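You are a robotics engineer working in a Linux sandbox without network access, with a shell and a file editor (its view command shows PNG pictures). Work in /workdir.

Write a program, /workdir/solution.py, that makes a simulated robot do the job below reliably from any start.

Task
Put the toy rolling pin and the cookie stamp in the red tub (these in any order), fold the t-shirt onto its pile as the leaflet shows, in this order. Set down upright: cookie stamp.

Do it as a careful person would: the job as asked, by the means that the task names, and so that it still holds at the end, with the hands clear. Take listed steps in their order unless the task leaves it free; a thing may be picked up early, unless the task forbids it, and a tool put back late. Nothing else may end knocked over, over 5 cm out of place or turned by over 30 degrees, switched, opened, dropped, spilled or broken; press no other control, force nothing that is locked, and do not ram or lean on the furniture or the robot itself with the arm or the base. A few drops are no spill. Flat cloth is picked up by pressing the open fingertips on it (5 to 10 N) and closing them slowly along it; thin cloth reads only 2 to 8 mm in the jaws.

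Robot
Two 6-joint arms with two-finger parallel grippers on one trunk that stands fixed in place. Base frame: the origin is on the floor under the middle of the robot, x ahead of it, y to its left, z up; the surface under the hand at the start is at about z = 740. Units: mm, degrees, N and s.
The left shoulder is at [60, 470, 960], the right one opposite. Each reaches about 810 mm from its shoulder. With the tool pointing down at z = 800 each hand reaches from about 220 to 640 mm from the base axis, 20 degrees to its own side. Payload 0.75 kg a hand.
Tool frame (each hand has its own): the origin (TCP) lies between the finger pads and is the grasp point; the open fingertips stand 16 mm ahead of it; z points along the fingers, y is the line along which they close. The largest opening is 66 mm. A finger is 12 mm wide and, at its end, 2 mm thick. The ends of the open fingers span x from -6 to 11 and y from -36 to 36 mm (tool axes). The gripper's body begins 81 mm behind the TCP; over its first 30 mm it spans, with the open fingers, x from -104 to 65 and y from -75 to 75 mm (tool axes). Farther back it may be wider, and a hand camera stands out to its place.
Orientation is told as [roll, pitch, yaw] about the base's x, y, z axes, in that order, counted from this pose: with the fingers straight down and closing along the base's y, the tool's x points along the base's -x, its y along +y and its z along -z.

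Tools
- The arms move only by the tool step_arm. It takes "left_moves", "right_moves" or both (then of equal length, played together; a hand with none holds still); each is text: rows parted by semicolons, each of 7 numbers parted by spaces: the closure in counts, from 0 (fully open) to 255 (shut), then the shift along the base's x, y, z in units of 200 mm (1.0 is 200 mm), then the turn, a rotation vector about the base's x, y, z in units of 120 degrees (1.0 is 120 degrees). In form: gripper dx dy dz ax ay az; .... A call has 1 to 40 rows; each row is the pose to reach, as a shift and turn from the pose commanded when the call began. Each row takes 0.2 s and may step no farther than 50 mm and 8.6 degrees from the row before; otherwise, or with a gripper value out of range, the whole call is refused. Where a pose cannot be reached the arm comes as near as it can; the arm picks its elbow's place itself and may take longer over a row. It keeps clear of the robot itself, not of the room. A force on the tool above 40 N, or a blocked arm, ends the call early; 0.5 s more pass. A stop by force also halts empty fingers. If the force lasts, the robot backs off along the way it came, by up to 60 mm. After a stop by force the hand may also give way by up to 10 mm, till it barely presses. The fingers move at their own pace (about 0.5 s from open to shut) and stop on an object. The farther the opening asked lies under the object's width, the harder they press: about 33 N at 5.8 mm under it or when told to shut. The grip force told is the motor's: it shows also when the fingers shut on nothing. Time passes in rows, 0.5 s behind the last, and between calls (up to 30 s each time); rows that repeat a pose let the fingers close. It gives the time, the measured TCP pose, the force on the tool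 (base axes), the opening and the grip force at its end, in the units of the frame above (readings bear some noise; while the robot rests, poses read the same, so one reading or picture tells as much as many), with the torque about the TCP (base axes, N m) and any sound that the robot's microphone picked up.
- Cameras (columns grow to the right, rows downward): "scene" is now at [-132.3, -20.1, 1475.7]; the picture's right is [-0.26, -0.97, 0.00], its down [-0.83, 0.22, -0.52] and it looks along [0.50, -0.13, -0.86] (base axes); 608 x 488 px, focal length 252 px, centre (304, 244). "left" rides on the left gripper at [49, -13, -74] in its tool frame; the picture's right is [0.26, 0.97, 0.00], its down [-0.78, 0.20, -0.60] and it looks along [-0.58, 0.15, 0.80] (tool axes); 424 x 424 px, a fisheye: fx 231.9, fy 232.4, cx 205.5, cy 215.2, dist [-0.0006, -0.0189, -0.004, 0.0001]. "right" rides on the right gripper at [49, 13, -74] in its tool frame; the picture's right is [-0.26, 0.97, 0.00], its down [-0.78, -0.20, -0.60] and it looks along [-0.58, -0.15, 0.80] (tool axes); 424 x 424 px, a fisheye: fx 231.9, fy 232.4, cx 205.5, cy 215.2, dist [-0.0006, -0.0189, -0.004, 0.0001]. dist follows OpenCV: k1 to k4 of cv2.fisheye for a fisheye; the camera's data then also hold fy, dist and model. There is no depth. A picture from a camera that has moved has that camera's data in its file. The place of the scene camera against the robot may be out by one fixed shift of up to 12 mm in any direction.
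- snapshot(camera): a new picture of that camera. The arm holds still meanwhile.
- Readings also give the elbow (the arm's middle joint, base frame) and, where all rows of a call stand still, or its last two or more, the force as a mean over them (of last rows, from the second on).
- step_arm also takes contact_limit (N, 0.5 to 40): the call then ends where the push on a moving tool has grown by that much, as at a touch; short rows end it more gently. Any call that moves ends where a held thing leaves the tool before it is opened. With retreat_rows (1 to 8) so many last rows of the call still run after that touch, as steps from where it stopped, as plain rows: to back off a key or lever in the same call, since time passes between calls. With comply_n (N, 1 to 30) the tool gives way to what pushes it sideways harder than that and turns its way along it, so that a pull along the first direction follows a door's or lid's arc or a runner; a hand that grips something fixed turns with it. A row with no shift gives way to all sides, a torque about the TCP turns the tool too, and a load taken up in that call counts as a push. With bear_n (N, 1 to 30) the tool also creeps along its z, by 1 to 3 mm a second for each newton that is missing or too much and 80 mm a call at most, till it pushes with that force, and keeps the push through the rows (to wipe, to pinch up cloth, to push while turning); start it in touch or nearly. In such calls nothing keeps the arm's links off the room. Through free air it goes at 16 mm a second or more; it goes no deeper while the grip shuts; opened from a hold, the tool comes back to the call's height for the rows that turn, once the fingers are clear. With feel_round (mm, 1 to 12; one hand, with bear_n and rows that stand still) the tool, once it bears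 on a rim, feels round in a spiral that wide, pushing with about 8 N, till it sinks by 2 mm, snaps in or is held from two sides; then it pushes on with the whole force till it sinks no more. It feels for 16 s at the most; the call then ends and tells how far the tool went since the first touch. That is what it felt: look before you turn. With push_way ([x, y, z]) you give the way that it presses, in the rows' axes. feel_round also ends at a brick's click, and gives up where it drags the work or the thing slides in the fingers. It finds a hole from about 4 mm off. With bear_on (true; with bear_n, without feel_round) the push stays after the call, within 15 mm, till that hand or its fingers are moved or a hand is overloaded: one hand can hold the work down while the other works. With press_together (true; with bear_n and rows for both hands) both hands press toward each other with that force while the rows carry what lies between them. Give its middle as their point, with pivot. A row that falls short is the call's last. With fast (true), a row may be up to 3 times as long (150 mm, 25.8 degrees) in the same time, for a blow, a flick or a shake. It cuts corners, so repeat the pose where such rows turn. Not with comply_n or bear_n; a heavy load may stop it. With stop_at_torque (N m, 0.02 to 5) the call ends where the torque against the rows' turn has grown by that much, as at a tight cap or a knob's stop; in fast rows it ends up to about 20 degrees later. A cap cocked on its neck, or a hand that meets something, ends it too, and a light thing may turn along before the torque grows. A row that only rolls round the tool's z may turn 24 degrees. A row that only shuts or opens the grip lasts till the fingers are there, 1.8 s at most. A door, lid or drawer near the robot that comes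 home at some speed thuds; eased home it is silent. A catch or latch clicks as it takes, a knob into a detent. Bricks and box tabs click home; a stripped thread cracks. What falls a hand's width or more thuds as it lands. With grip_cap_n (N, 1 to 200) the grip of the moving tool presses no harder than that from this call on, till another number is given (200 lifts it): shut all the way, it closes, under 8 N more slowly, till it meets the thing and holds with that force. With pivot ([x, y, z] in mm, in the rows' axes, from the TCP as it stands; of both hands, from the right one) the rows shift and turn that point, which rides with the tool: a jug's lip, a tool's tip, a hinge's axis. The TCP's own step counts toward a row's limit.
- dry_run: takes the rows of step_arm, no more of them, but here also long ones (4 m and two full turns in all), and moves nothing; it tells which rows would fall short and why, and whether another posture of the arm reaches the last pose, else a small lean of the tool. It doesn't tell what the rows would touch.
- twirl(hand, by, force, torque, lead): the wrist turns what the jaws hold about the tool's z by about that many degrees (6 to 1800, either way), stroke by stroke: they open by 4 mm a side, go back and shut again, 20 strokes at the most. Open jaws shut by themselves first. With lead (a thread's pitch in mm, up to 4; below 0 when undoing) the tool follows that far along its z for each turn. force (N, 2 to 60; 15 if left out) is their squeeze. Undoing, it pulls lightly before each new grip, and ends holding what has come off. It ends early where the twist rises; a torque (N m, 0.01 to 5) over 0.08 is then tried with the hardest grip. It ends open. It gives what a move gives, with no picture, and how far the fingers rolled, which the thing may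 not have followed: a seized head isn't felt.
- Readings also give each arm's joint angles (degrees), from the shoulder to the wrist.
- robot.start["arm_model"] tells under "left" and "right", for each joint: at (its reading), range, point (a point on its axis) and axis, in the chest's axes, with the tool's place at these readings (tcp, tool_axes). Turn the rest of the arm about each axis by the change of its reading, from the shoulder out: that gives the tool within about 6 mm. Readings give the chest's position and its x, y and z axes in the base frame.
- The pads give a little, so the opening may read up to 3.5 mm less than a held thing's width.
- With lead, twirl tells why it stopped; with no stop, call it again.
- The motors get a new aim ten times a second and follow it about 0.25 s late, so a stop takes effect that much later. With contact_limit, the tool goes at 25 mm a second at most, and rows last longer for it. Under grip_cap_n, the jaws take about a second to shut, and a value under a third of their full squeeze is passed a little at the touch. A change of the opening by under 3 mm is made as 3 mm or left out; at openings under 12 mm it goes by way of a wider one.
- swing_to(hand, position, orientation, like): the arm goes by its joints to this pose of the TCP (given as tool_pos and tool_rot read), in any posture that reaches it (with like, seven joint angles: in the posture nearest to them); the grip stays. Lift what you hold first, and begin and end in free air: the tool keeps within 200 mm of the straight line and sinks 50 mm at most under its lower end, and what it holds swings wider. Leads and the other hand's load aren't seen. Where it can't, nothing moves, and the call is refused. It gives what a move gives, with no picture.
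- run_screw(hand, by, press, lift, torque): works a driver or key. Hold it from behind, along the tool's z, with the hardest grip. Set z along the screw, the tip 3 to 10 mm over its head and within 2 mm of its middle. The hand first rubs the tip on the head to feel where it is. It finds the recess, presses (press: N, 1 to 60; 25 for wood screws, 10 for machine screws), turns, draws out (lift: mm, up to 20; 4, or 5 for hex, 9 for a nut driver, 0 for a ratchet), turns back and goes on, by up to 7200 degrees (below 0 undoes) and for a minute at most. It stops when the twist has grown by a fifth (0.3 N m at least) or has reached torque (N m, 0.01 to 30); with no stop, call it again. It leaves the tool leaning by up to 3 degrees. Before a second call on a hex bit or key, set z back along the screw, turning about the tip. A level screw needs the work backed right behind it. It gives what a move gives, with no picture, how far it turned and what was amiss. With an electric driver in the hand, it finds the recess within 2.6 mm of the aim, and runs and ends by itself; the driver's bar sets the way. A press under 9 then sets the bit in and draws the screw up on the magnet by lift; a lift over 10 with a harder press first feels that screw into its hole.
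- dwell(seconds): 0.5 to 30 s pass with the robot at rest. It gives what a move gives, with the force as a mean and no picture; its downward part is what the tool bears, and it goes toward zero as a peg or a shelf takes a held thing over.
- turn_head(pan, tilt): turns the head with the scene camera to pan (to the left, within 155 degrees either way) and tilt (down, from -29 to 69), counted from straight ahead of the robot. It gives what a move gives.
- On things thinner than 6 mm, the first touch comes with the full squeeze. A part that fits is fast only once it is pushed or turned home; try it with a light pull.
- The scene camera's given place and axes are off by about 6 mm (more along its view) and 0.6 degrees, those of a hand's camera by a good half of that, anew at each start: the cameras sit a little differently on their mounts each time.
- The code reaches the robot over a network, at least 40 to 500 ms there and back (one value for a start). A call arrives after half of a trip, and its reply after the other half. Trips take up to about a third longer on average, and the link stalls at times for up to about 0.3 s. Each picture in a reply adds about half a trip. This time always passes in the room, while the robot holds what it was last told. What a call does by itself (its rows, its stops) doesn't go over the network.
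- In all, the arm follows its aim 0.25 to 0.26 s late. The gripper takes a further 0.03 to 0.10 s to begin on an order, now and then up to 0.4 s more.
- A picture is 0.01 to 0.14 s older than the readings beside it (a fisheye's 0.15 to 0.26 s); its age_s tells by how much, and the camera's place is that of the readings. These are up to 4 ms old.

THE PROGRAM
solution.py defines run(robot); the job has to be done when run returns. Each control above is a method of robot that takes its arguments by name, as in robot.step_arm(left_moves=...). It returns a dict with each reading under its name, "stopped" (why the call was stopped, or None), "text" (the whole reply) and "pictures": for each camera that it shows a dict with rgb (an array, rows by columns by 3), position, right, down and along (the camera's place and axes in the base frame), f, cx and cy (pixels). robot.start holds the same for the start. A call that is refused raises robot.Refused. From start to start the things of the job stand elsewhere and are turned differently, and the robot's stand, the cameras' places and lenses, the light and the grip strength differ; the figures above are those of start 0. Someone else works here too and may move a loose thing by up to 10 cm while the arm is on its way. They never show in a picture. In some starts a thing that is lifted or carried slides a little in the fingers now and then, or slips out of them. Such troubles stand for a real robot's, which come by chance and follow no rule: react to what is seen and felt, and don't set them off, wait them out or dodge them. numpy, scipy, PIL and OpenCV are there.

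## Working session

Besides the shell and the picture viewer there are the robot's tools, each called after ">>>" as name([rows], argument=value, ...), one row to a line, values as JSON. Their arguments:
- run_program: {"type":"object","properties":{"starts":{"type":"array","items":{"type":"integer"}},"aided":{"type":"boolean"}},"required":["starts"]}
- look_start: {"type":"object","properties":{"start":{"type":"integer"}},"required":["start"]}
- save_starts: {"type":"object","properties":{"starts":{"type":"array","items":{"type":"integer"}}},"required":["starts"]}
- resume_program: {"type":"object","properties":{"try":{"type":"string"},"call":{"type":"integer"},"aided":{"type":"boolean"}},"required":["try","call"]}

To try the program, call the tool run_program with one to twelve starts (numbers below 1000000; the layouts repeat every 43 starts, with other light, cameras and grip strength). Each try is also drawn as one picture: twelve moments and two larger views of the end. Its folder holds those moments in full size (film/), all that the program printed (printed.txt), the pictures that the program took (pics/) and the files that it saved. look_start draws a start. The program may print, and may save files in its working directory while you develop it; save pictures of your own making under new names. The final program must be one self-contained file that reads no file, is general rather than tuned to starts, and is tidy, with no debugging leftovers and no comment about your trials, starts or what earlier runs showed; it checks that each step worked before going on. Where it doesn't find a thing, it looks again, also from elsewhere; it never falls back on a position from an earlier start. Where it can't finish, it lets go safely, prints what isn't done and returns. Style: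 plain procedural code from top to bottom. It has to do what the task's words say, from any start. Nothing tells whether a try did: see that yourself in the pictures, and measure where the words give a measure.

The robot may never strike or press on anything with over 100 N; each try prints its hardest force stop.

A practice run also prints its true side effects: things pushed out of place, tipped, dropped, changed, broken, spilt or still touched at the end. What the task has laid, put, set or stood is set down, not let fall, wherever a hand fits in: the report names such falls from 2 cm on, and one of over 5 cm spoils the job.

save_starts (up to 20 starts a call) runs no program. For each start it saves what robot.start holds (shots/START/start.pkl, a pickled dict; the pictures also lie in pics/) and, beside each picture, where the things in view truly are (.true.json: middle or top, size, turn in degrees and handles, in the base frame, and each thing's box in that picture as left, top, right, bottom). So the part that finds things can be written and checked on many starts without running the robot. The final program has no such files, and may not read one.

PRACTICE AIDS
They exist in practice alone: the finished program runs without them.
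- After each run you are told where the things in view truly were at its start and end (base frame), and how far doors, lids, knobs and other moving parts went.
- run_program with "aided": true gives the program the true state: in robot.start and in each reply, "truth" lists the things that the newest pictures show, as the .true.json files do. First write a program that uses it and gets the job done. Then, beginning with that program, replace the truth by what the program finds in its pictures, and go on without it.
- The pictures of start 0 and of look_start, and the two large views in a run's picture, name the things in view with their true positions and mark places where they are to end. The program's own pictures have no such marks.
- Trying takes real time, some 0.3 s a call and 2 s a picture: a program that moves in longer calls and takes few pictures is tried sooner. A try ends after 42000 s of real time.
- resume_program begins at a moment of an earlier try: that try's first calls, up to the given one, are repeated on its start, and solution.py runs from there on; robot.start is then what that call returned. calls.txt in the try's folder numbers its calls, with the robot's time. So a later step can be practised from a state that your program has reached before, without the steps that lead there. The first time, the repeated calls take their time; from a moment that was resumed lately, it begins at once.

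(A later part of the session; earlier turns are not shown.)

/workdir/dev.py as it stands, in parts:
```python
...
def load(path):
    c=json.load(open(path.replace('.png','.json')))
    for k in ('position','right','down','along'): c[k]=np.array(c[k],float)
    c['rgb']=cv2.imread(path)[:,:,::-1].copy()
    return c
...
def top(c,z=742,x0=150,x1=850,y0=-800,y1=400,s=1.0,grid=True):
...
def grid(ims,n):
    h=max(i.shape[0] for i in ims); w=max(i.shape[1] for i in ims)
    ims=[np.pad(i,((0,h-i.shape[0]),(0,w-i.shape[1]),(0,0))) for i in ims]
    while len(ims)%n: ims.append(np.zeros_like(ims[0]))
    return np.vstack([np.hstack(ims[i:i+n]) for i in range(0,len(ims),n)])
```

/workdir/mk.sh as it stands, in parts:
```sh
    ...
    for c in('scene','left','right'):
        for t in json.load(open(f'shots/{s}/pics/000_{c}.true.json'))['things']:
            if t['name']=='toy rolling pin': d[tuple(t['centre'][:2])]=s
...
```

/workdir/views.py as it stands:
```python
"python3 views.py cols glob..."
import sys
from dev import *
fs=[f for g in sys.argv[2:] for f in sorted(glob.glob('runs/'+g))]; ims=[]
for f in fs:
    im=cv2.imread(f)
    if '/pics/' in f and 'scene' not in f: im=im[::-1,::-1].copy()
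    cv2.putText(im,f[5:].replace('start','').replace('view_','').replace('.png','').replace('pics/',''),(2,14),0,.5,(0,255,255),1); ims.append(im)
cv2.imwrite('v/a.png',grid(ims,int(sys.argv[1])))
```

View /workdir/v/a.png

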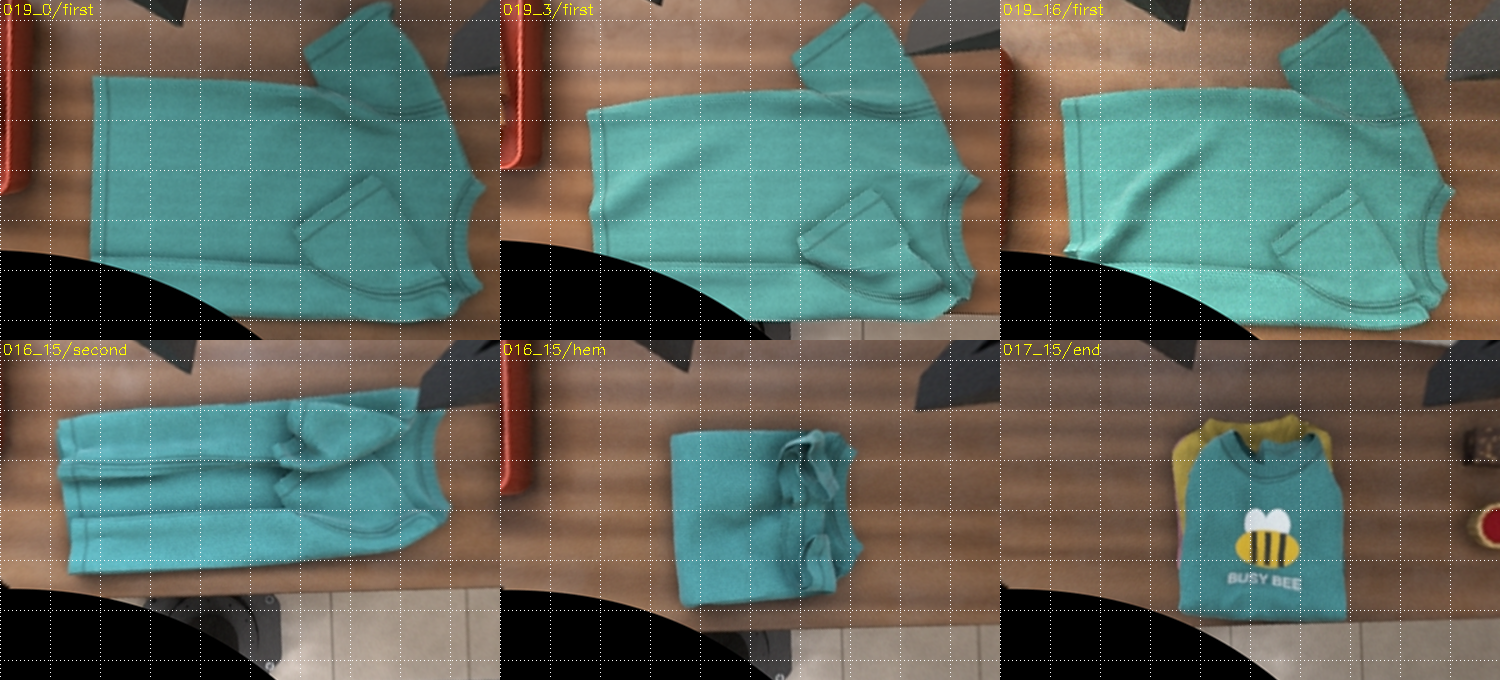

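```bash
cd /workdir; ls runs/019_start0/pics | grep png | tr '\n' ' '; echo; cut -c1-150 runs/019_start0/log.txt | head -90; cat shots/0/pics/000_scene.true.json | head -c 1800
```

```text
000_left.png 000_right.png 000_scene.png 002_scene.png 011_left.png 016_left.png 019_left.png 022_scene.png 024_left.png 030_left.png 032_right.png 035_scene.png 038_left.png 042_scene.png 046_right.png 055_right.png 059_right.png 060_left.png 064_right.png 065_left.png 070_right.png 
/workdir/runs/019_start0
JOB park('right'); snap(); toys(); park('left'); snap(); slide(); first(); second(**{21:dict(dy=27),0:dict(dy=27,flat=25),3:dict(dy=0,flat=25),16:dict

#1   2.2 [1] park r cmd [300,-560,980,0,0,0] err [-3,1,-3] F [1,0,3] w 65.9 g 0 q [-20,-18,0,122,0,76,-20] 
   truth  {corners:[[287,-107,742],[314,-407,743],[626,-460,743],[586,-1,743]],top_z:748,own_corners:[[287,-107,742],[314,-407,743],[626,-460,743],[58
#3   4.8 [3]  l cmd [446,-34,772,-53,7,-10] err [-2,0,-4] F [-10,12,2] w 57.0 g 0 q [53,64,0,36,0,68,0] 
#4   5.9 [4] grip l cmd [446,-34,772,-53,7,-10] err [0,-2,-2] F [-9,11,0] w 27.2 g 33 q [53,65,0,34,0,69,0] 
#5   8.7 [7]  l cmd [438,125,786,-42,9,-8] err [2,2,1] F [1,-1,2] w 27.2 g 32 q [42,36,0,89,0,44,0] 
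#6  10.0 [9]  l cmd [438,125,774,-42,9,-8] err [0,1,-1] F [0,1,4] w 27.2 g 33 q [42,37,0,89,0,42,0] 
#7  12.4 [10]  l cmd [438,125,864,-42,9,-8] err [3,-2,0] F [-1,0,-4] w 42.2 g 0 q [43,29,0,85,-1,54,0] 
#8  14.5 [12]  l cmd [337,117,795,-70,5,-14] err [-3,0,1] F [1,0,3] w 55.4 g 0 q [50,24,0,109,9,33,-27] 
#10  15.7 [13]  l cmd [337,117,745,-70,5,-14] err [-2,0,0] F [1,-2,4] w 55.4 g 0 q [50,31,0,110,11,26,-30] 
#11  17.2 [15] grip l cmd [337,117,745,-70,5,-14] err [0,1,-1] F [0,0,3] w 30.1 g 32 q [50,31,0,110,11,26,-31] 
#12  20.6 [18]  l cmd [519,100,810,9,15,2] err [1,1,-1] F [-8,8,0] w 30.1 g 33 q [43,50,0,58,-13,64,56] 
#14  22.8 [21]  l cmd [519,100,748,9,15,2] err [1,2,0] F [0,1,4] w 30.1 g 32 q [43,56,0,58,-14,59,58] 
#15  25.5 [23]  l cmd [519,100,868,9,15,2] err [3,1,1] F [0,-1,-4] w 38.1 g 0 q [43,47,0,52,-12,73,55] 
#17  27.9 [25] park l cmd [300,330,980,-30,0,0] err [0,-1,0] F [6,-4,1] w 38.1 g 0 q [31,-14,0,117,-1,76,1] 
   truth  {corners:[[287,-107,742],[314,-407,743],[626,-460,743],[586,-1,743]],top_z:748,own_corners:[[287,-107,742],[314,-407,743],[626,-460,743],[58
#19  31.7 [28] over l cmd [325,-132,767,-66,8,-17] err [-4,0,-1] F [-2,4,2] w 41.0 g 0 q [67,64,0,38,0,59,0] 
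#21  33.6 [48] down l cmd [325,-132,740,-66,8,-17] err [-1,-3,5] F [0,0,7] w 41.0 g 0 q [66,67,0,38,0,56,0] 
#22  36.8 [86] slide l cmd [300,-14,736,-79,5,-10] err [1,-11,8] F [2,-9,11] w 38.1 g 1 q [64,46,0,79,1,43,-16] 
#23  38.9 [100] up l cmd [300,-14,846,-79,5,-10] err [2,-3,2] F [-1,0,-4] w 41.3 g 0 q [63,35,0,76,0,57,-16] 
#25  41.5 [103] view r cmd [471,-204,1040,-10,0,0] err [5,-1,1] F [-10,-7,-6] w 65.9 g 0 q [33,30,0,47,0,103,42] 
   VIEW slide 26 [446, -204, 742]
   truth slide {centre:[446,-173,742],corners:[[236,-280,711],[503,-418,743],[587,34,742],[273,13,742]],top_z:747,own_corners:[[273,13,742],[236,-280,
#27  44.4 [105] park r cmd [300,-560,980,0,0,0] err [-2,1,-1] F [8,-2,2] w 65.9 g 0 q [-20,-18,0,122,0,77,-20] 
   truth  {corners:[[236,-280,711],[503,-418,743],[587,34,742],[273,13,742]],top_z:747,own_corners:[[273,13,742],[236,-280,711],[503,-418,743],[587,34
#29  47.6 [107] over l cmd [287,-53,764,-7,0,0] err [-1,4,0] F [0,-1,2] w 41.3 g 0 q [66,57,0,51,0,73,59] 
#30  49.5 [119] down l cmd [287,-53,737,-7,0,0] err [0,-2,4] F [1,-1,8] w 40.6 g 0 q [67,60,0,49,0,71,59] 
#32  51.9 [153] pinch l cmd [287,-53,741,-7,0,0] err [0,-3,1] F [0,0,8] w 3.5 g 11 q [67,60,0,49,0,71,59] 
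#33  52.7 [165] pull l cmd [287,-53,756,-7,0,0] err [-1,0,-4] F [2,-5,-4] w 3.5 g 11 q [67,59,0,49,0,72,59] 
   truth  {corners:[[268,-14,742],[249,-278,736],[625,-258,742],[575,44,743]],top_z:767,own_corners:[[268,-14,742],[238,-267,707],[495,-414,742],[583,
#35  56.5 [225] over r cmd [592,-106,767,-6,21,-2] err [-2,0,0] F [-1,-1,3] w 41.6 g 0 q [39,64,0,38,-16,64,51] 
#36  58.3 [248] down r cmd [592,-106,740,-6,21,-2] err [1,2,6] F [-12,-9,7] w 38.7 g 0 q [39,68,0,36,-16,63,51] 
#38  60.7 [298] pinch r cmd [592,-106,742,-6,21,-2] err [4,3,2] F [12,11,8] w 4.2 g 9 q [39,68,0,36,-17,62,51] 
D 312.10000897549196
#39  67.3 [412] lift l cmd [634,-24,1077,-87,52,-44] err [-1,-3,1] F [-11,9,-2] w 3.5 g 11 q [41,48,0,34,-1,31,-46] 
#39  67.3 [412] lift r cmd [634,-336,1077,-86,23,5] err [2,3,-1] F [-1,1,1] w 3.8 g 8 q [13,36,0,33,0,87,99] 
#40  72.0 [486] lay l cmd [312,-24,758,-87,20,0] err [2,0,4] F [0,-3,3] w 3.5 g 11 q [70,49,0,70,-23,56,-5] 
#40  72.0 [486] lay r cmd [312,-336,758,-86,10,0] err [3,1,2] F [2,3,3] w 3.8 g 9 q [31,12,0,141,-14,18,131] 
#41  74.4 [506] let go l cmd [269,21,868,-87,20,0] err [1,2,-2] F [3,-8,-2] w 25.3 g 0 q [73,28,0,86,-22,61,-4] 
#41  74.4 [506] let go r cmd [248,-360,868,-86,10,0] err [0,-2,0] F [6,4,-2] w 25.9 g 0 q [35,-22,0,149,-8,45,127] 
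#42  76.7 [508] park l cmd [300,330,980,-30,0,0] err [3,0,2] F [4,-3,0] w 25.3 g 0 q [30,-14,0,117,-1,77,0] 
#43  79.3 [510] view r cmd [459,-180,1010,-10,0,0] err [-2,-3,0] F [-9,-6,-4] w 65.9 g 0 q [36,28,0,57,0,95,46] 
   VIEW first 44 [434, -180, 742]
   truth first {centre:[397,-207,745],corners:[[288,-5,742],[321,-394,750],[594,-299,749],[521,-10,752]],top_z:774,own_corners:[[341,-9,748],[516,-9,7
axis -91.61956884273127
#45  83.7 [514] over r cmd [548,-268,764,115,0,0] err [-1,1,-1] F [2,1,2] w 33.9 g 0 q [23,48,0,70,0,62,-92] 
#45  83.7 [514] over l cmd [496,-30,767,-77,6,-24] err [-3,3,-3] F [0,0,3] w 31.4 g 0 q [45,63,0,43,15,54,-38] 
#46  85.5 [533] down r cmd [548,-268,737,115,0,0] err [-1,1,4] F [-6,-3,9] w 31.0 g 1 q [23,50,0,70,0,60,-92] 
#46  85.5 [533] down l cmd [496,-30,740,-77,6,-24] err [0,-3,6] F [-9,10,8] w 31.4 g 0 q [45,66,0,40,16,53,-39] 
#49  88.1 [572] pinch r cmd [548,-268,742,115,0,0] err [0,1,-1] F [-5,0,5] w 3.2 g 28 q [23,50,0,70,0,60,-92] 
#49  88.1 [572] pinch l cmd [496,-30,743,-77,6,-24] err [2,-4,3] F [6,-6,4] w 2.2 g 32 q [45,67,0,39,16,53,-39] 
#50  91.5 [609] fold2 r cmd [438,-265,756,61,37,-20] err [2,2,0] F [2,2,2] w 3.2 g 28 q [47,34,0,114,-69,44,43] 
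#50  91.5 [609] fold2 l cmd [434,-29,756,-77,42,-1] err [-1,-3,1] F [0,-3,2] w 2.2 g 31 q [65,58,0,61,-50,51,18] 
#53  95.0 [632] let go r cmd [426,-265,866,61,0,0] err [0,0,0] F [-7,-4,-1] w 26.2 g 0 q [30,19,0,99,-1,62,-31] 
#53  95.0 [632] let go l cmd [422,-28,866,-77,6,-8] err [3,1,1] F [-9,13,-2] w 26.2 g 0 q [54,55,0,37,0,79,-23] 
#54  97.6 [634] park l cmd [300,330,980,-30,0,0] err [2,0,3] F [5,-3,1] w 26.2 g 0 q [30,-14,0,116,0,77,0] 
#55 100.0 [635] view r cmd [396,-200,975,-10,0,0] err [-1,-2,0] F [-1,0,-5] w 65.9 g 0 q [39,14,0,84,0,82,48] 
   VIEW second 56 [371, -200, 742]
   truth second {centre:[365,-201,749],corners:[[276,-1,742],[314,-389,747],[406,-390,742],[434,-1,744]],top_z:779,own_corners:[[330,-2,752],[428,-14,
{"time_s": 0.0, "things": [{"name": "toy rolling pin", "centre": [337.0, 117.0, 756.0], "size": [160.0, 32.0, 32.0], "yaw": -70.0, "tilt": 0, "foot_top_z": [740.0, 772.0], "box": [200, 237, 246, 264]}, {"name": "kid tub", "top": [505.0, 110.0, 744.0], "size": [101.0, 196.0], "yaw": -90.0}, {"name": "cookie stamp", "centre": [446.0, -34.0, 771.0], "size": [50.0, 50.0, 62.0], "yaw": -109.0, "tilt": 0, "foot_top_z": [740.0, 802.0], "box": [256, 205, 270, 223]}, {"name": "teal t-shirt", "centre": [505.0, -239.0, 742.0], "corners": [[287.0, -107.0, 742.0], [314.0, -407.0, 743.0], [626.0, -460.0, 743.0], [586.0, -1.0, 743.0]], "top_z": 748.0, "own_corners": [[287.0, -107.0, 742.0], [314.0, -407.0, 743.0], [626.0, -460.0, 743.0], [586.0, -1.0, 743.0]], "lies_open": 1.0, "neck": [684.0, -224.0, 742.0], "box": [247, 160, 372, 249]}, {"name": "red tub", "centre": [505.0, 110.0, 762.0], "size": [115.0, 210.0, 45.0], "yaw": -90.0, "tilt": 0, "foot_top_z": [740.0, 785.0], "box": [200, 183, 239, 238]}, {"name": "hexagon cake", "centre": [345.0, 510.0, 758.0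], "size": [50.0, 58.0, 36.0], "yaw": -90.0, "tilt": 0, "foot_top_z": [740.0, 776.0], "box": [82, 267, 108, 287]}]}
```

```bash
cd /workdir; cat > t1.py <<'E'
from dev import *
ims=[]
for d,n in(('019_start0',22),('019_start3',22),('019_start16',22),('019_start21',22)):
    fs=sorted(glob.glob(f'runs/{d}/pics/*scene.png')); print(fs)
    ims.append(top(load(fs[1]),742,180,900,-900,400,2.0,False))
    ims.append(top(load(fs[3]),742,180,900,-900,400,2.0,False))
cv2.imwrite('v/a.png',grid(ims,2))
E
python3 t1.py
```

```text
['runs/019_start0/pics/000_scene.png', 'runs/019_start0/pics/002_scene.png', 'runs/019_start0/pics/022_scene.png', 'runs/019_start0/pics/035_scene.png', 'runs/019_start0/pics/042_scene.png']
['runs/019_start3/pics/000_scene.png', 'runs/019_start3/pics/002_scene.png', 'runs/019_start3/pics/022_scene.png', 'runs/019_start3/pics/035_scene.png', 'runs/019_start3/pics/042_scene.png']
['runs/019_start16/pics/000_scene.png', 'runs/019_start16/pics/002_scene.png', 'runs/019_start16/pics/022_scene.png', 'runs/019_start16/pics/034_scene.png', 'runs/019_start16/pics/041_scene.png']
['runs/019_start21/pics/000_scene.png', 'runs/019_start21/pics/002_scene.png', 'runs/019_start21/pics/022_scene.png', 'runs/019_start21/pics/034_scene.png', 'runs/019_start21/pics/041_scene.png']
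```

View /workdir/v/a.png

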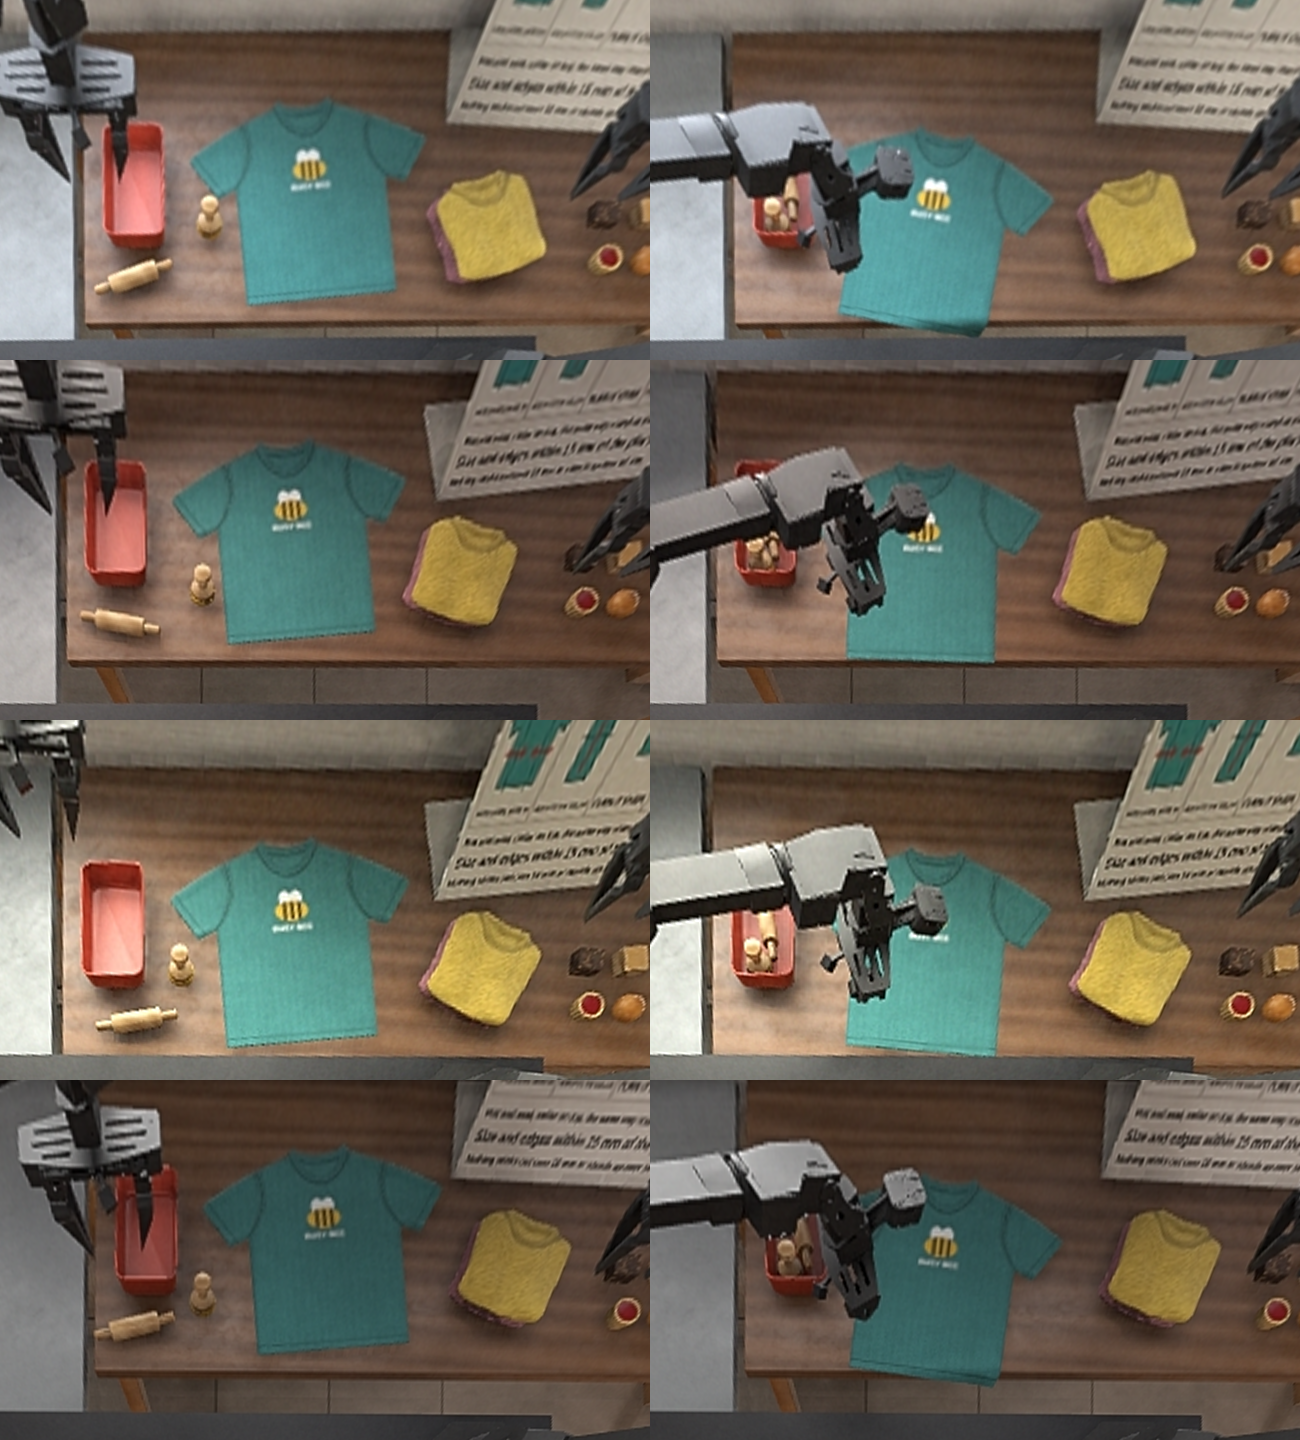

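```bash
cd /workdir; python3 views.py 4 '019_start0/pics/011_left.png' '019_start0/pics/016_left.png' '019_start0/pics/019_left.png' '019_start0/pics/024_left.png' '019_start0/pics/038_left.png' '019_start0/pics/046_right.png' '019_start0/pics/059_right.png' '019_start0/pics/060_left.png' '019_start21/pics/011_left.png' '019_start21/pics/019_left.png' '019_start21/pics/045_right.png' '019_start21/pics/059_left.png'; cat runs/019_start0/pics/038_left.json
```

```text
{"position": [237.0, -62.7, 831.0], "right": [-0.1296, 0.9916, 0.0015], "down": [0.7969, 0.1032, 0.5954], "along": [0.5902, 0.0783, -0.8035], "f": 231.9, "cx": 205.5, "cy": 215.2, "fy": 232.4, "dist": [-0.0006, -0.0189, -0.004, 0.0001], "model": "fisheye", "age_s": 0.216}
```

View /workdir/v/a.png

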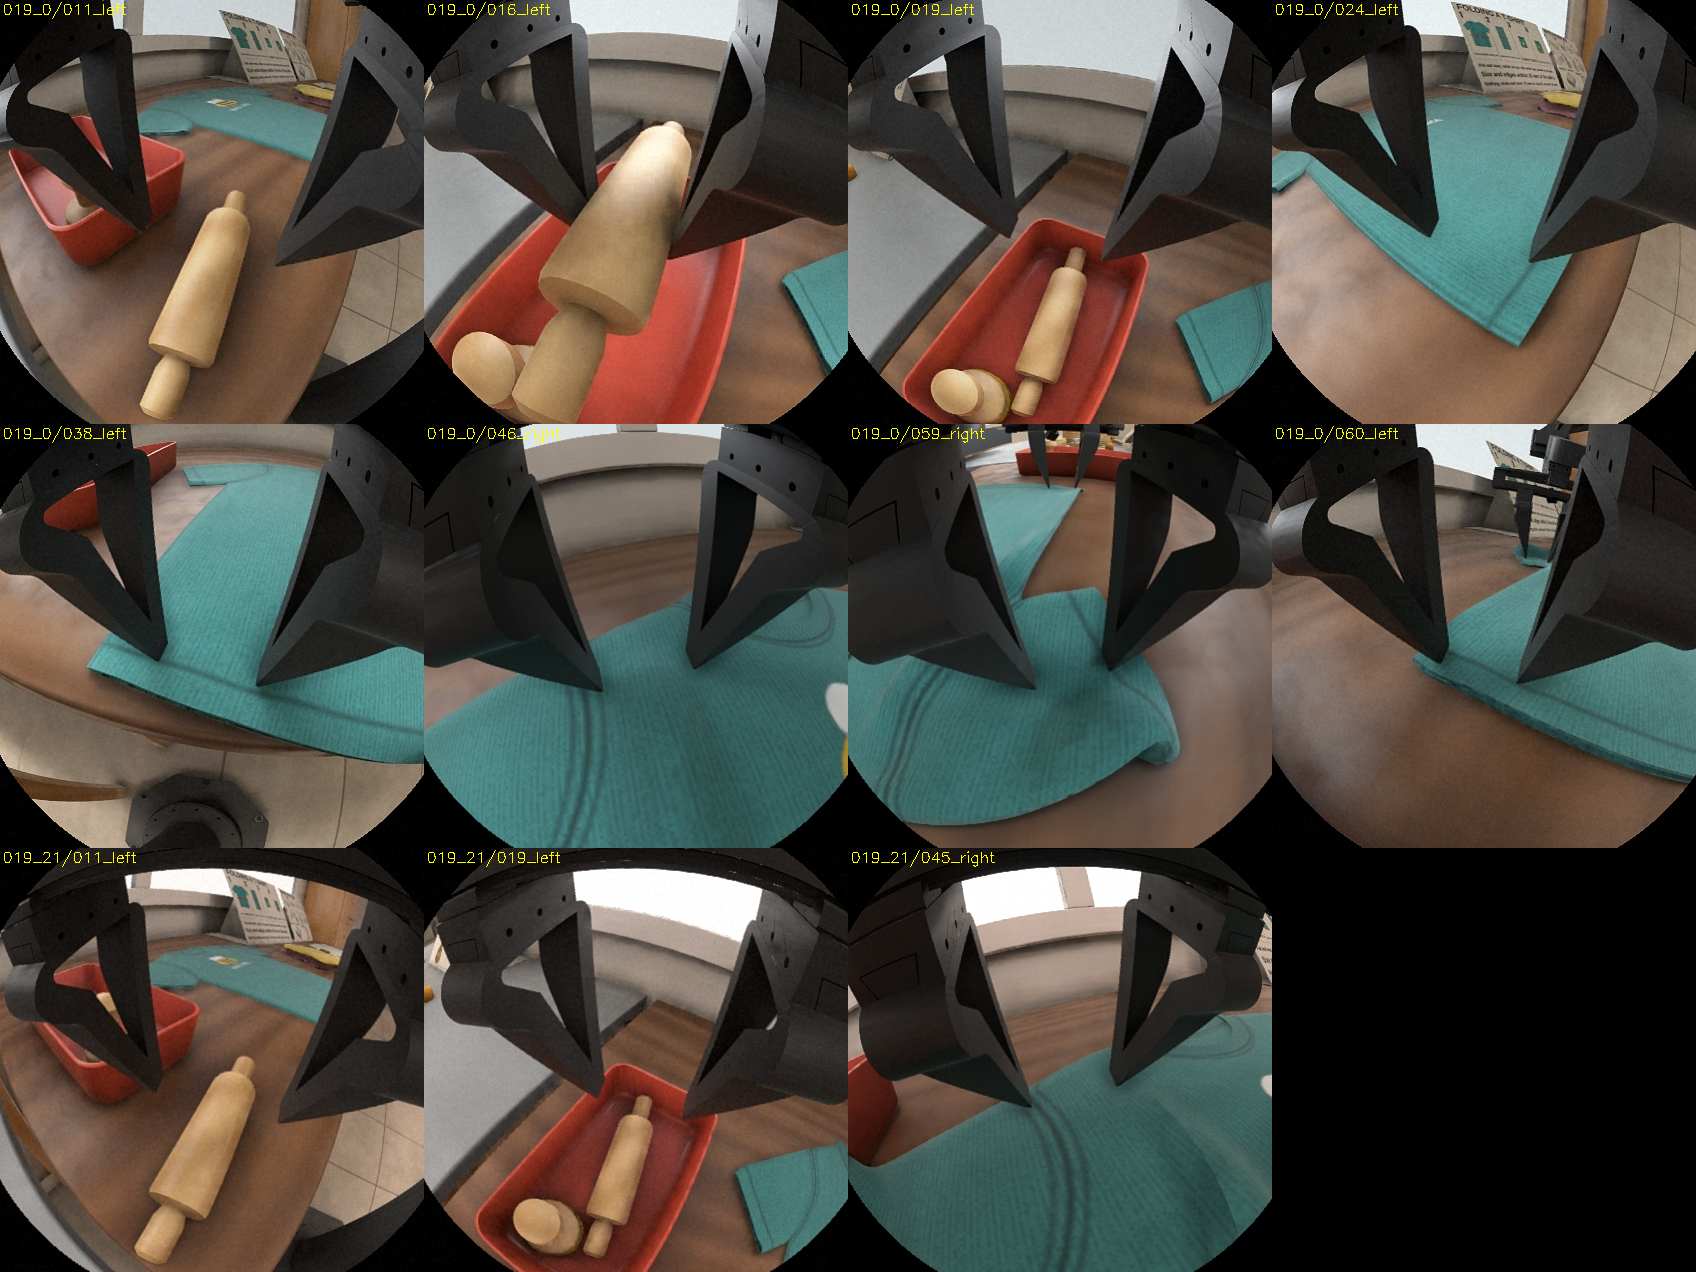

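```bash
cd /workdir; for r in 009 010 019; do for d in runs/${r}_*; do echo $d $(stat -c '%y' $d/solution.py | cut -c12-19) $(stat -c '%y' $d/log.txt | cut -c12-19) $(grep -o '\[[0-9]*\] ' $d/log.txt | tail -1); done; done
cat > t2.py <<'E'
from dev import *
def T(s,c='scene'): return {t['name']:t for t in json.load(open(f'shots/{s}/pics/000_{c}.true.json'))['things']}
ims=[]
for s in range(30):
    c=load(f'shots/{s}/pics/000_scene.png'); t=T(s)['red tub']['centre']
    im=top(c,756,t[0]-280,t[0]+140,t[1]-250,t[1]+130,1.6,False); cv2.putText(im,str(s),(2,14),0,.5,(0,255,255),1); ims.append(im)
cv2.imwrite('v/a.png',grid(ims,8))
E
python3 t2.py
```

```text
runs/009_start0 10:48:08 11:15:55 [1665]
runs/009_start10 10:48:25 11:16:36 [1690]
runs/009_start15 10:48:26 11:25:00 [2192]
runs/009_start16 10:48:09 11:14:38 [1587]
runs/009_start2 10:48:26 11:05:01 [994]
runs/009_start21 10:48:09 11:17:00 [1729]
runs/009_start24 10:48:26 11:21:45 [1998]
runs/009_start3 10:48:09 11:14:56 [1605]
runs/009_start5 10:48:09 11:27:20 [2349]
runs/009_start6 10:48:24 11:22:37 [2052]
runs/009_start7 10:48:26 11:08:55 [1227]
runs/009_start9 10:48:09 11:10:12 [1322]
runs/010_start0 11:48:01 12:18:52 [1848]
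runs/010_start15 11:48:01 12:20:54 [1970]
runs/010_start16 11:48:01 12:21:40 [2017]
runs/010_start21 11:48:01 12:15:35 [1651]
runs/010_start3 11:48:01 12:04:00 [956]
runs/010_start9 11:48:01 12:17:35 [1771]
runs/019_start0 16:18:52 16:29:29 [635]
runs/019_start16 16:18:52 16:28:52 [598]
runs/019_start21 16:18:53 16:30:23 [689]
runs/019_start3 16:18:53 16:29:54 [660]
```

View /workdir/v/a.png

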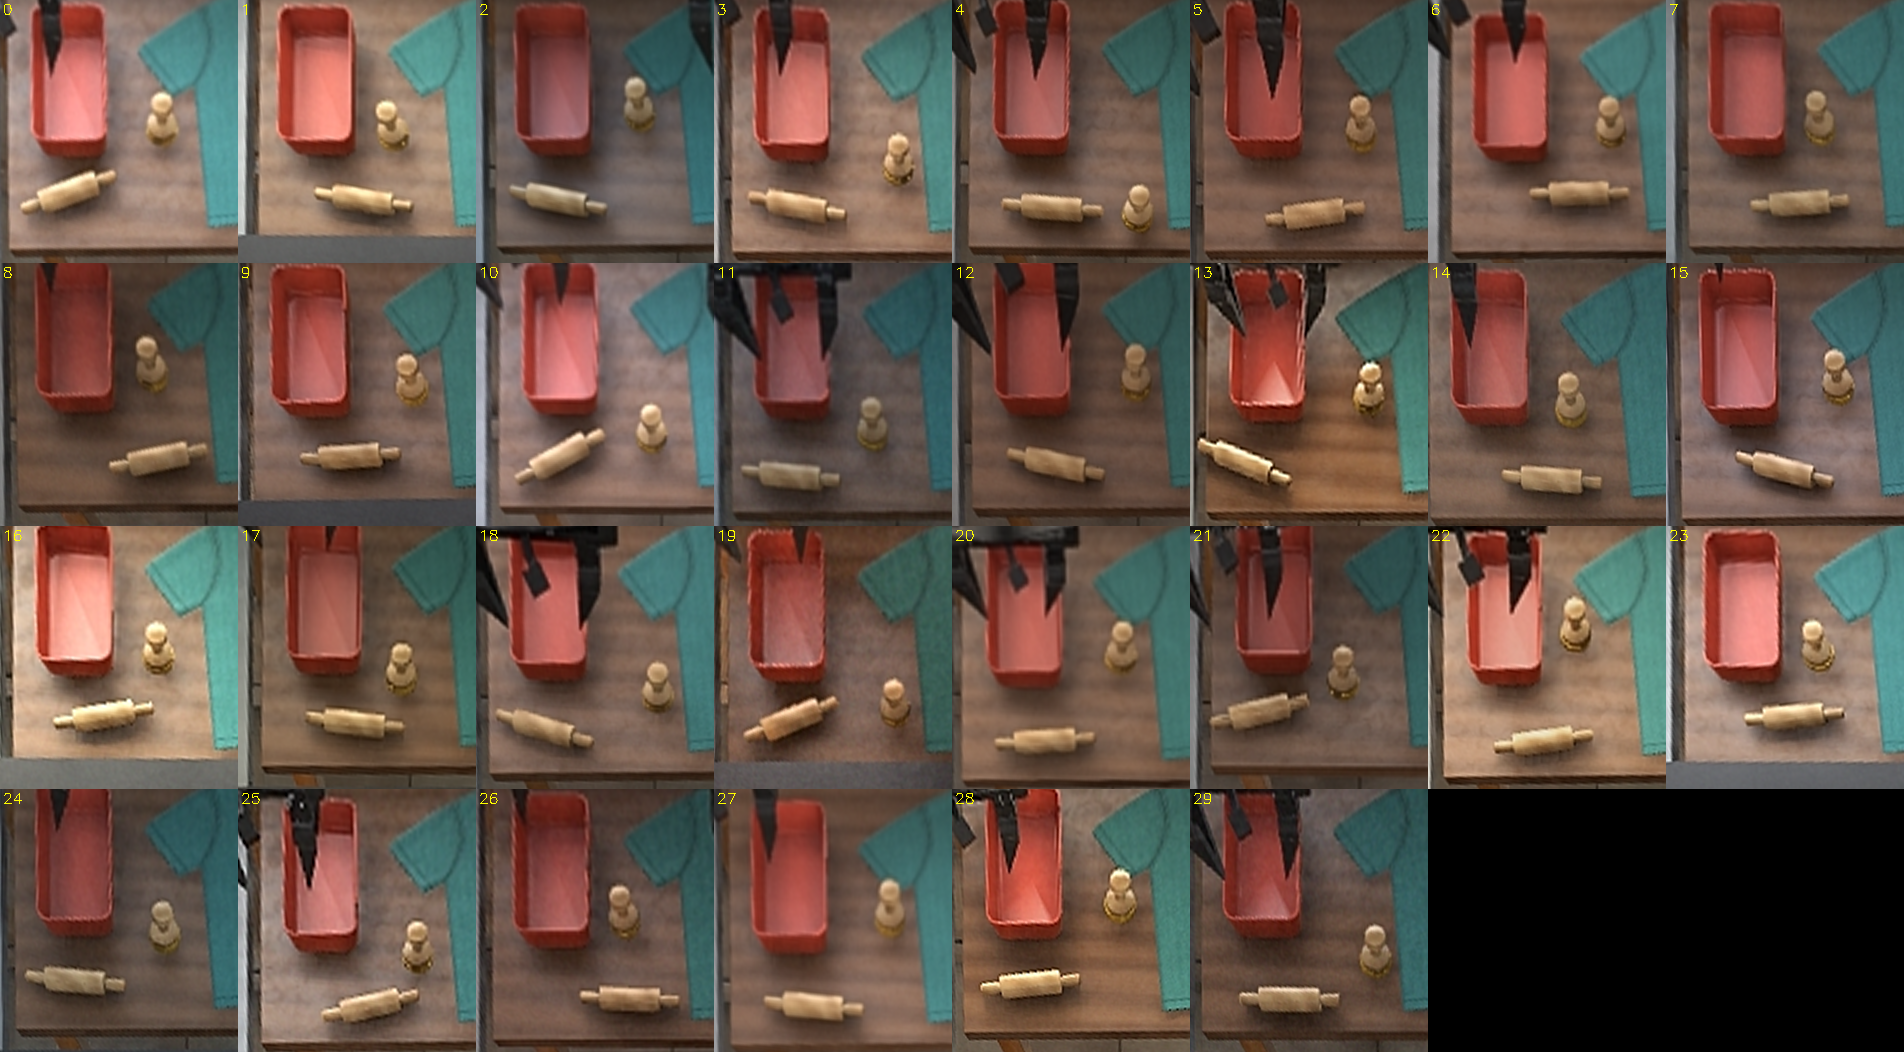

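```bash
cd /workdir; cat > t2.py <<'E'
from dev import *
def T(s,c='scene'): return {t['name']:t for t in json.load(open(f'shots/{s}/pics/000_{c}.true.json'))['things']}
def feat(im):
    f=cv2.GaussianBlur(im.astype(np.float32),(0,0),.7); B,G,R=f[...,0],f[...,1],f[...,2]
    return R,G,B
ims=[]
fs=[f'shots/{s}/pics/000_scene.png' for s in (2,11,13,16,19,21,22,29)]
for f in fs:
    s=int(f.split('/')[1]); c=load(f); t=T(s)['red tub']['centre']
    im=top(c,756,t[0]-280,t[0]+140,t[1]-250,t[1]+130,1.6,False); ims.append(im)
for f in ['019_start0/pics/011_left','019_start0/pics/019_left','019_start21/pics/011_left','019_start21/pics/019_left','019_start16/pics/011_left','019_start16/pics/019_left','019_start3/pics/011_left','019_start3/pics/019_left']:
    ims.append(cv2.resize(cv2.imread('runs/'+f+'.png')[::-1,::-1],(238,238),interpolation=cv2.INTER_AREA))
out=[]
for k in (0,8):
    row=ims[k:k+8]; out+=row
    out+=[cv2.applyColorMap(np.clip((G-B)/(np.maximum(R-B,0)+10)*300,0,255).astype(np.uint8),cv2.COLORMAP_JET) for R,G,B in map(feat,row)]
    out+=[cv2.applyColorMap(np.clip((G-B)*4,0,255).astype(np.uint8),cv2.COLORMAP_JET) for R,G,B in map(feat,row)]
cv2.imwrite('v/a.png',grid(out,8))
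E
python3 t2.py
```

```text
(no output)
```

View /workdir/v/a.png

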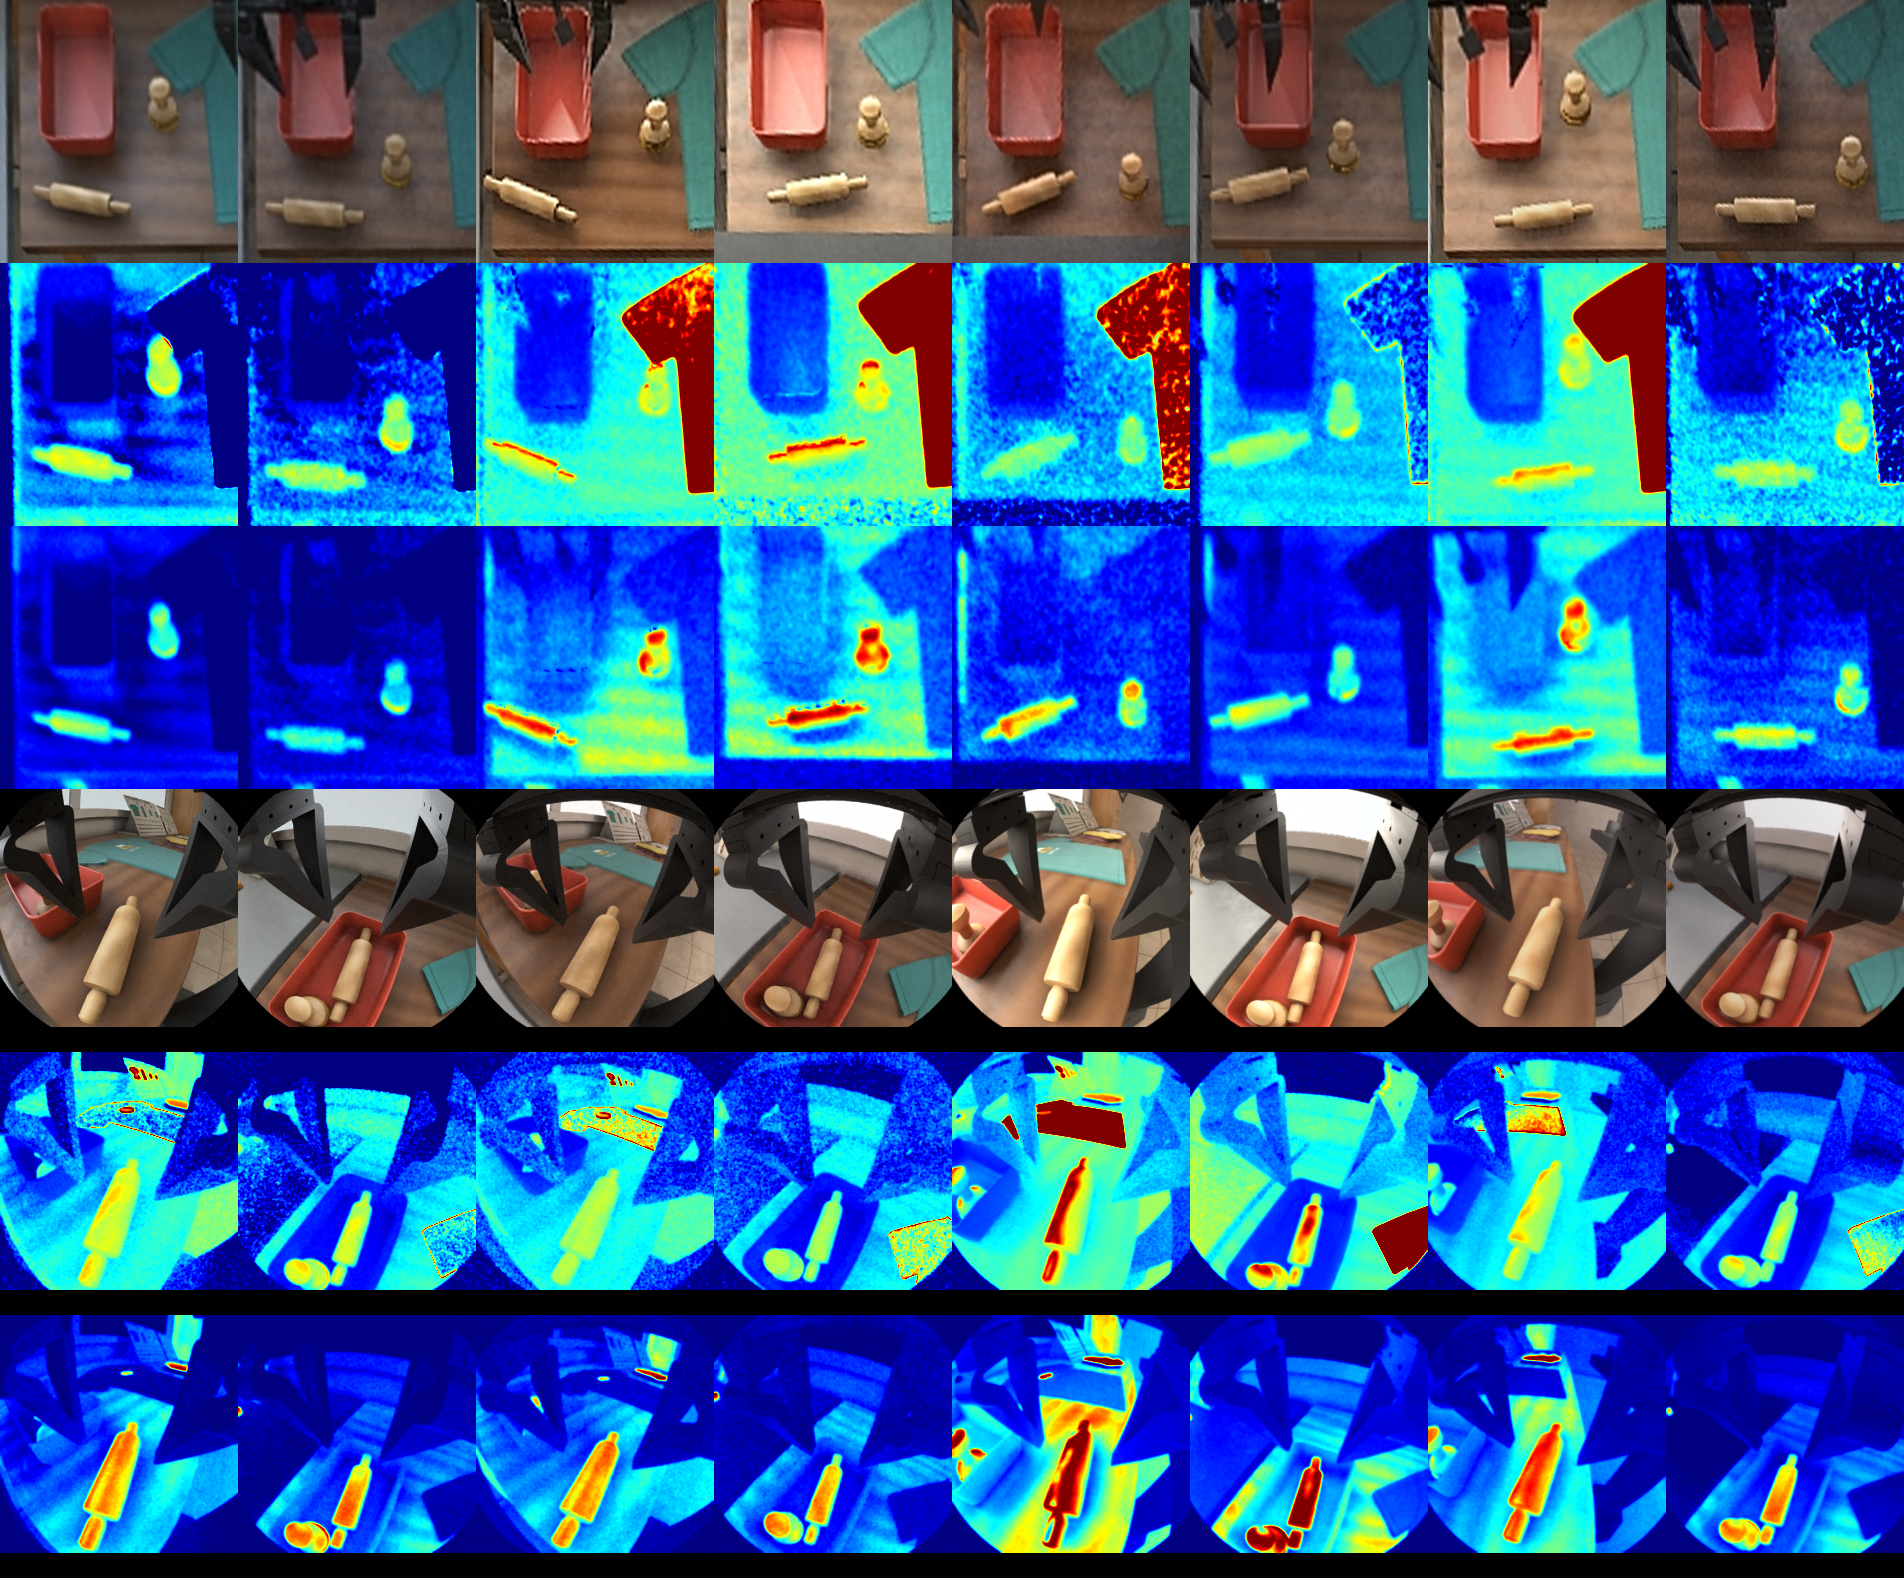

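```bash
cd /workdir; cat > t3.py <<'E'
from dev import *
def T(s,c='scene'): return {t['name']:t for t in json.load(open(f'shots/{s}/pics/000_{c}.true.json'))['things']}
for s in range(30):
    st=pickle.load(open(f'shots/{s}/start.pkl','rb'))
    if s==0: print(list(st.keys())); print(T(s,'right').get('folded yellow t-shirt'))
    print(s,st['head pan, tilt'] if 'head pan, tilt' in st else '',np.round(st['pictures']['scene']['position']).tolist(),round(st['pictures']['scene']['f']),[c for c in('scene','left','right') if 'folded yellow t-shirt' in T(s,c)],end=' | ')
E
python3 t3.py; ls runs/017_start15/pics | grep png | tail -8; grep -l yellow runs/017_start15/pics/*.json | head
```

```text
['stopped', 'text', 'time_s', 'left_tool_pos', 'left_tool_rot', 'left_wrist_force', 'left_torque', 'left_gripper_width', 'left_grip_force', 'left_joint angles', 'left_elbow', 'right_tool_pos', 'right_tool_rot', 'right_wrist_force', 'right_torque', 'right_gripper_width', 'right_grip_force', 'right_joint angles', 'right_elbow', 'chest position', 'chest axes', 'head pan, tilt', 'pictures', 'arm_model']
None
0 [-15.0, 58.8] [-132.0, -20.0, 1476.0] 252 [] | 1 [-10.8, 58.7] [-131.0, -14.0, 1476.0] 237 [] | 2 [-10.4, 54.8] [-126.0, -15.0, 1481.0] 268 [] | 3 [-6.8, 48.9] [-118.0, -11.0, 1490.0] 240 [] | 4 [-22.5, 54.4] [-130.0, -32.0, 1482.0] 292 ['scene', 'left', 'right'] | 5 [-18.6, 55.2] [-129.0, -26.0, 1481.0] 256 [] | 6 [4.9, 44.1] [-112.0, 8.0, 1498.0] 276 ['scene', 'left', 'right'] | 7 [-7.5, 62.3] [-135.0, -9.0, 1471.0] 270 ['scene', 'left', 'right'] | 8 [-20.9, 46.9] [-121.0, -33.0, 1493.0] 235 [] | 9 [-7.0, 54.6] [-125.0, -10.0, 1482.0] 242 [] | 10 [-0.9, 44.5] [-112.0, -2.0, 1497.0] 266 [] | 11 [-3.2, 55.4] [-125.0, -5.0, 1480.0] 260 [] | 12 [-8.9, 55.8] [-127.0, -13.0, 1480.0] 297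 [] | 13 [-12.1, 58.7] [-131.0, -16.0, 1476.0] 244 ['scene', 'left', 'right'] | 14 [-11.4, 49.3] [-120.0, -18.0, 1490.0] 314 [] | 15 [-10.5, 62.3] [-136.0, -13.0, 1471.0] 281 ['scene', 'left', 'right'] | 16 [-6.2, 61.1] [-133.0, -8.0, 1473.0] 230 [] | 17 [-4.5, 55.0] [-125.0, -6.0, 1481.0] 237 [] | 18 [-3.7, 43.9] [-112.0, -6.0, 1498.0] 272 ['scene', 'left', 'right'] | 19 [-23.1, 59.3] [-136.0, -30.0, 1475.0] 229 [] | 20 [-2.2, 55.1] [-125.0, -3.0, 1481.0] 242 ['scene', 'left', 'right'] | 21 [-0.4, 58.8] [-130.0, -1.0, 1476.0] 258 [] | 22 [-7.2, 49.7] [-119.0, -11.0, 1489.0] 251 [] | 23 [7.9, 62.4] [-136.0, 10.0, 1471.0] 246 [] | 24 [-19.5, 54.1] [-128.0, -28.0, 1482.0] 244 [] | 25 [-4.9, 48.6] [-117.0, -8.0, 1491.0] 237 [] | 26 [0.2, 51.2] [-120.0, 0.0, 1486.0] 239 [] | 27 [-5.8, 61.2] [-134.0, -8.0, 1472.0] 265 [] | 28 [-10.3, 43.2] [-113.0, -17.0, 1500.0] 279 [] | 29 [-20.9, 48.0] [-122.0, -32.0, 1492.0] 281 ['scene', 'left', 'right'] | 078_right.png
080_scene.png
085_right.png
089_scene.png
091_right.png
095_right.png
099_right.png
```

```bash
cd /workdir; python3 - <<'E'
from dev import *
ims=[]
for s in (0,1,3,5,9,13,16,22):
    im=cv2.imread(f'shots/{s}/pics/000_left.png')[::-1,::-1]; ims.append(im)
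cv2.imwrite('v/a.png',grid(ims,4))
E
```

```text
(no output)
```

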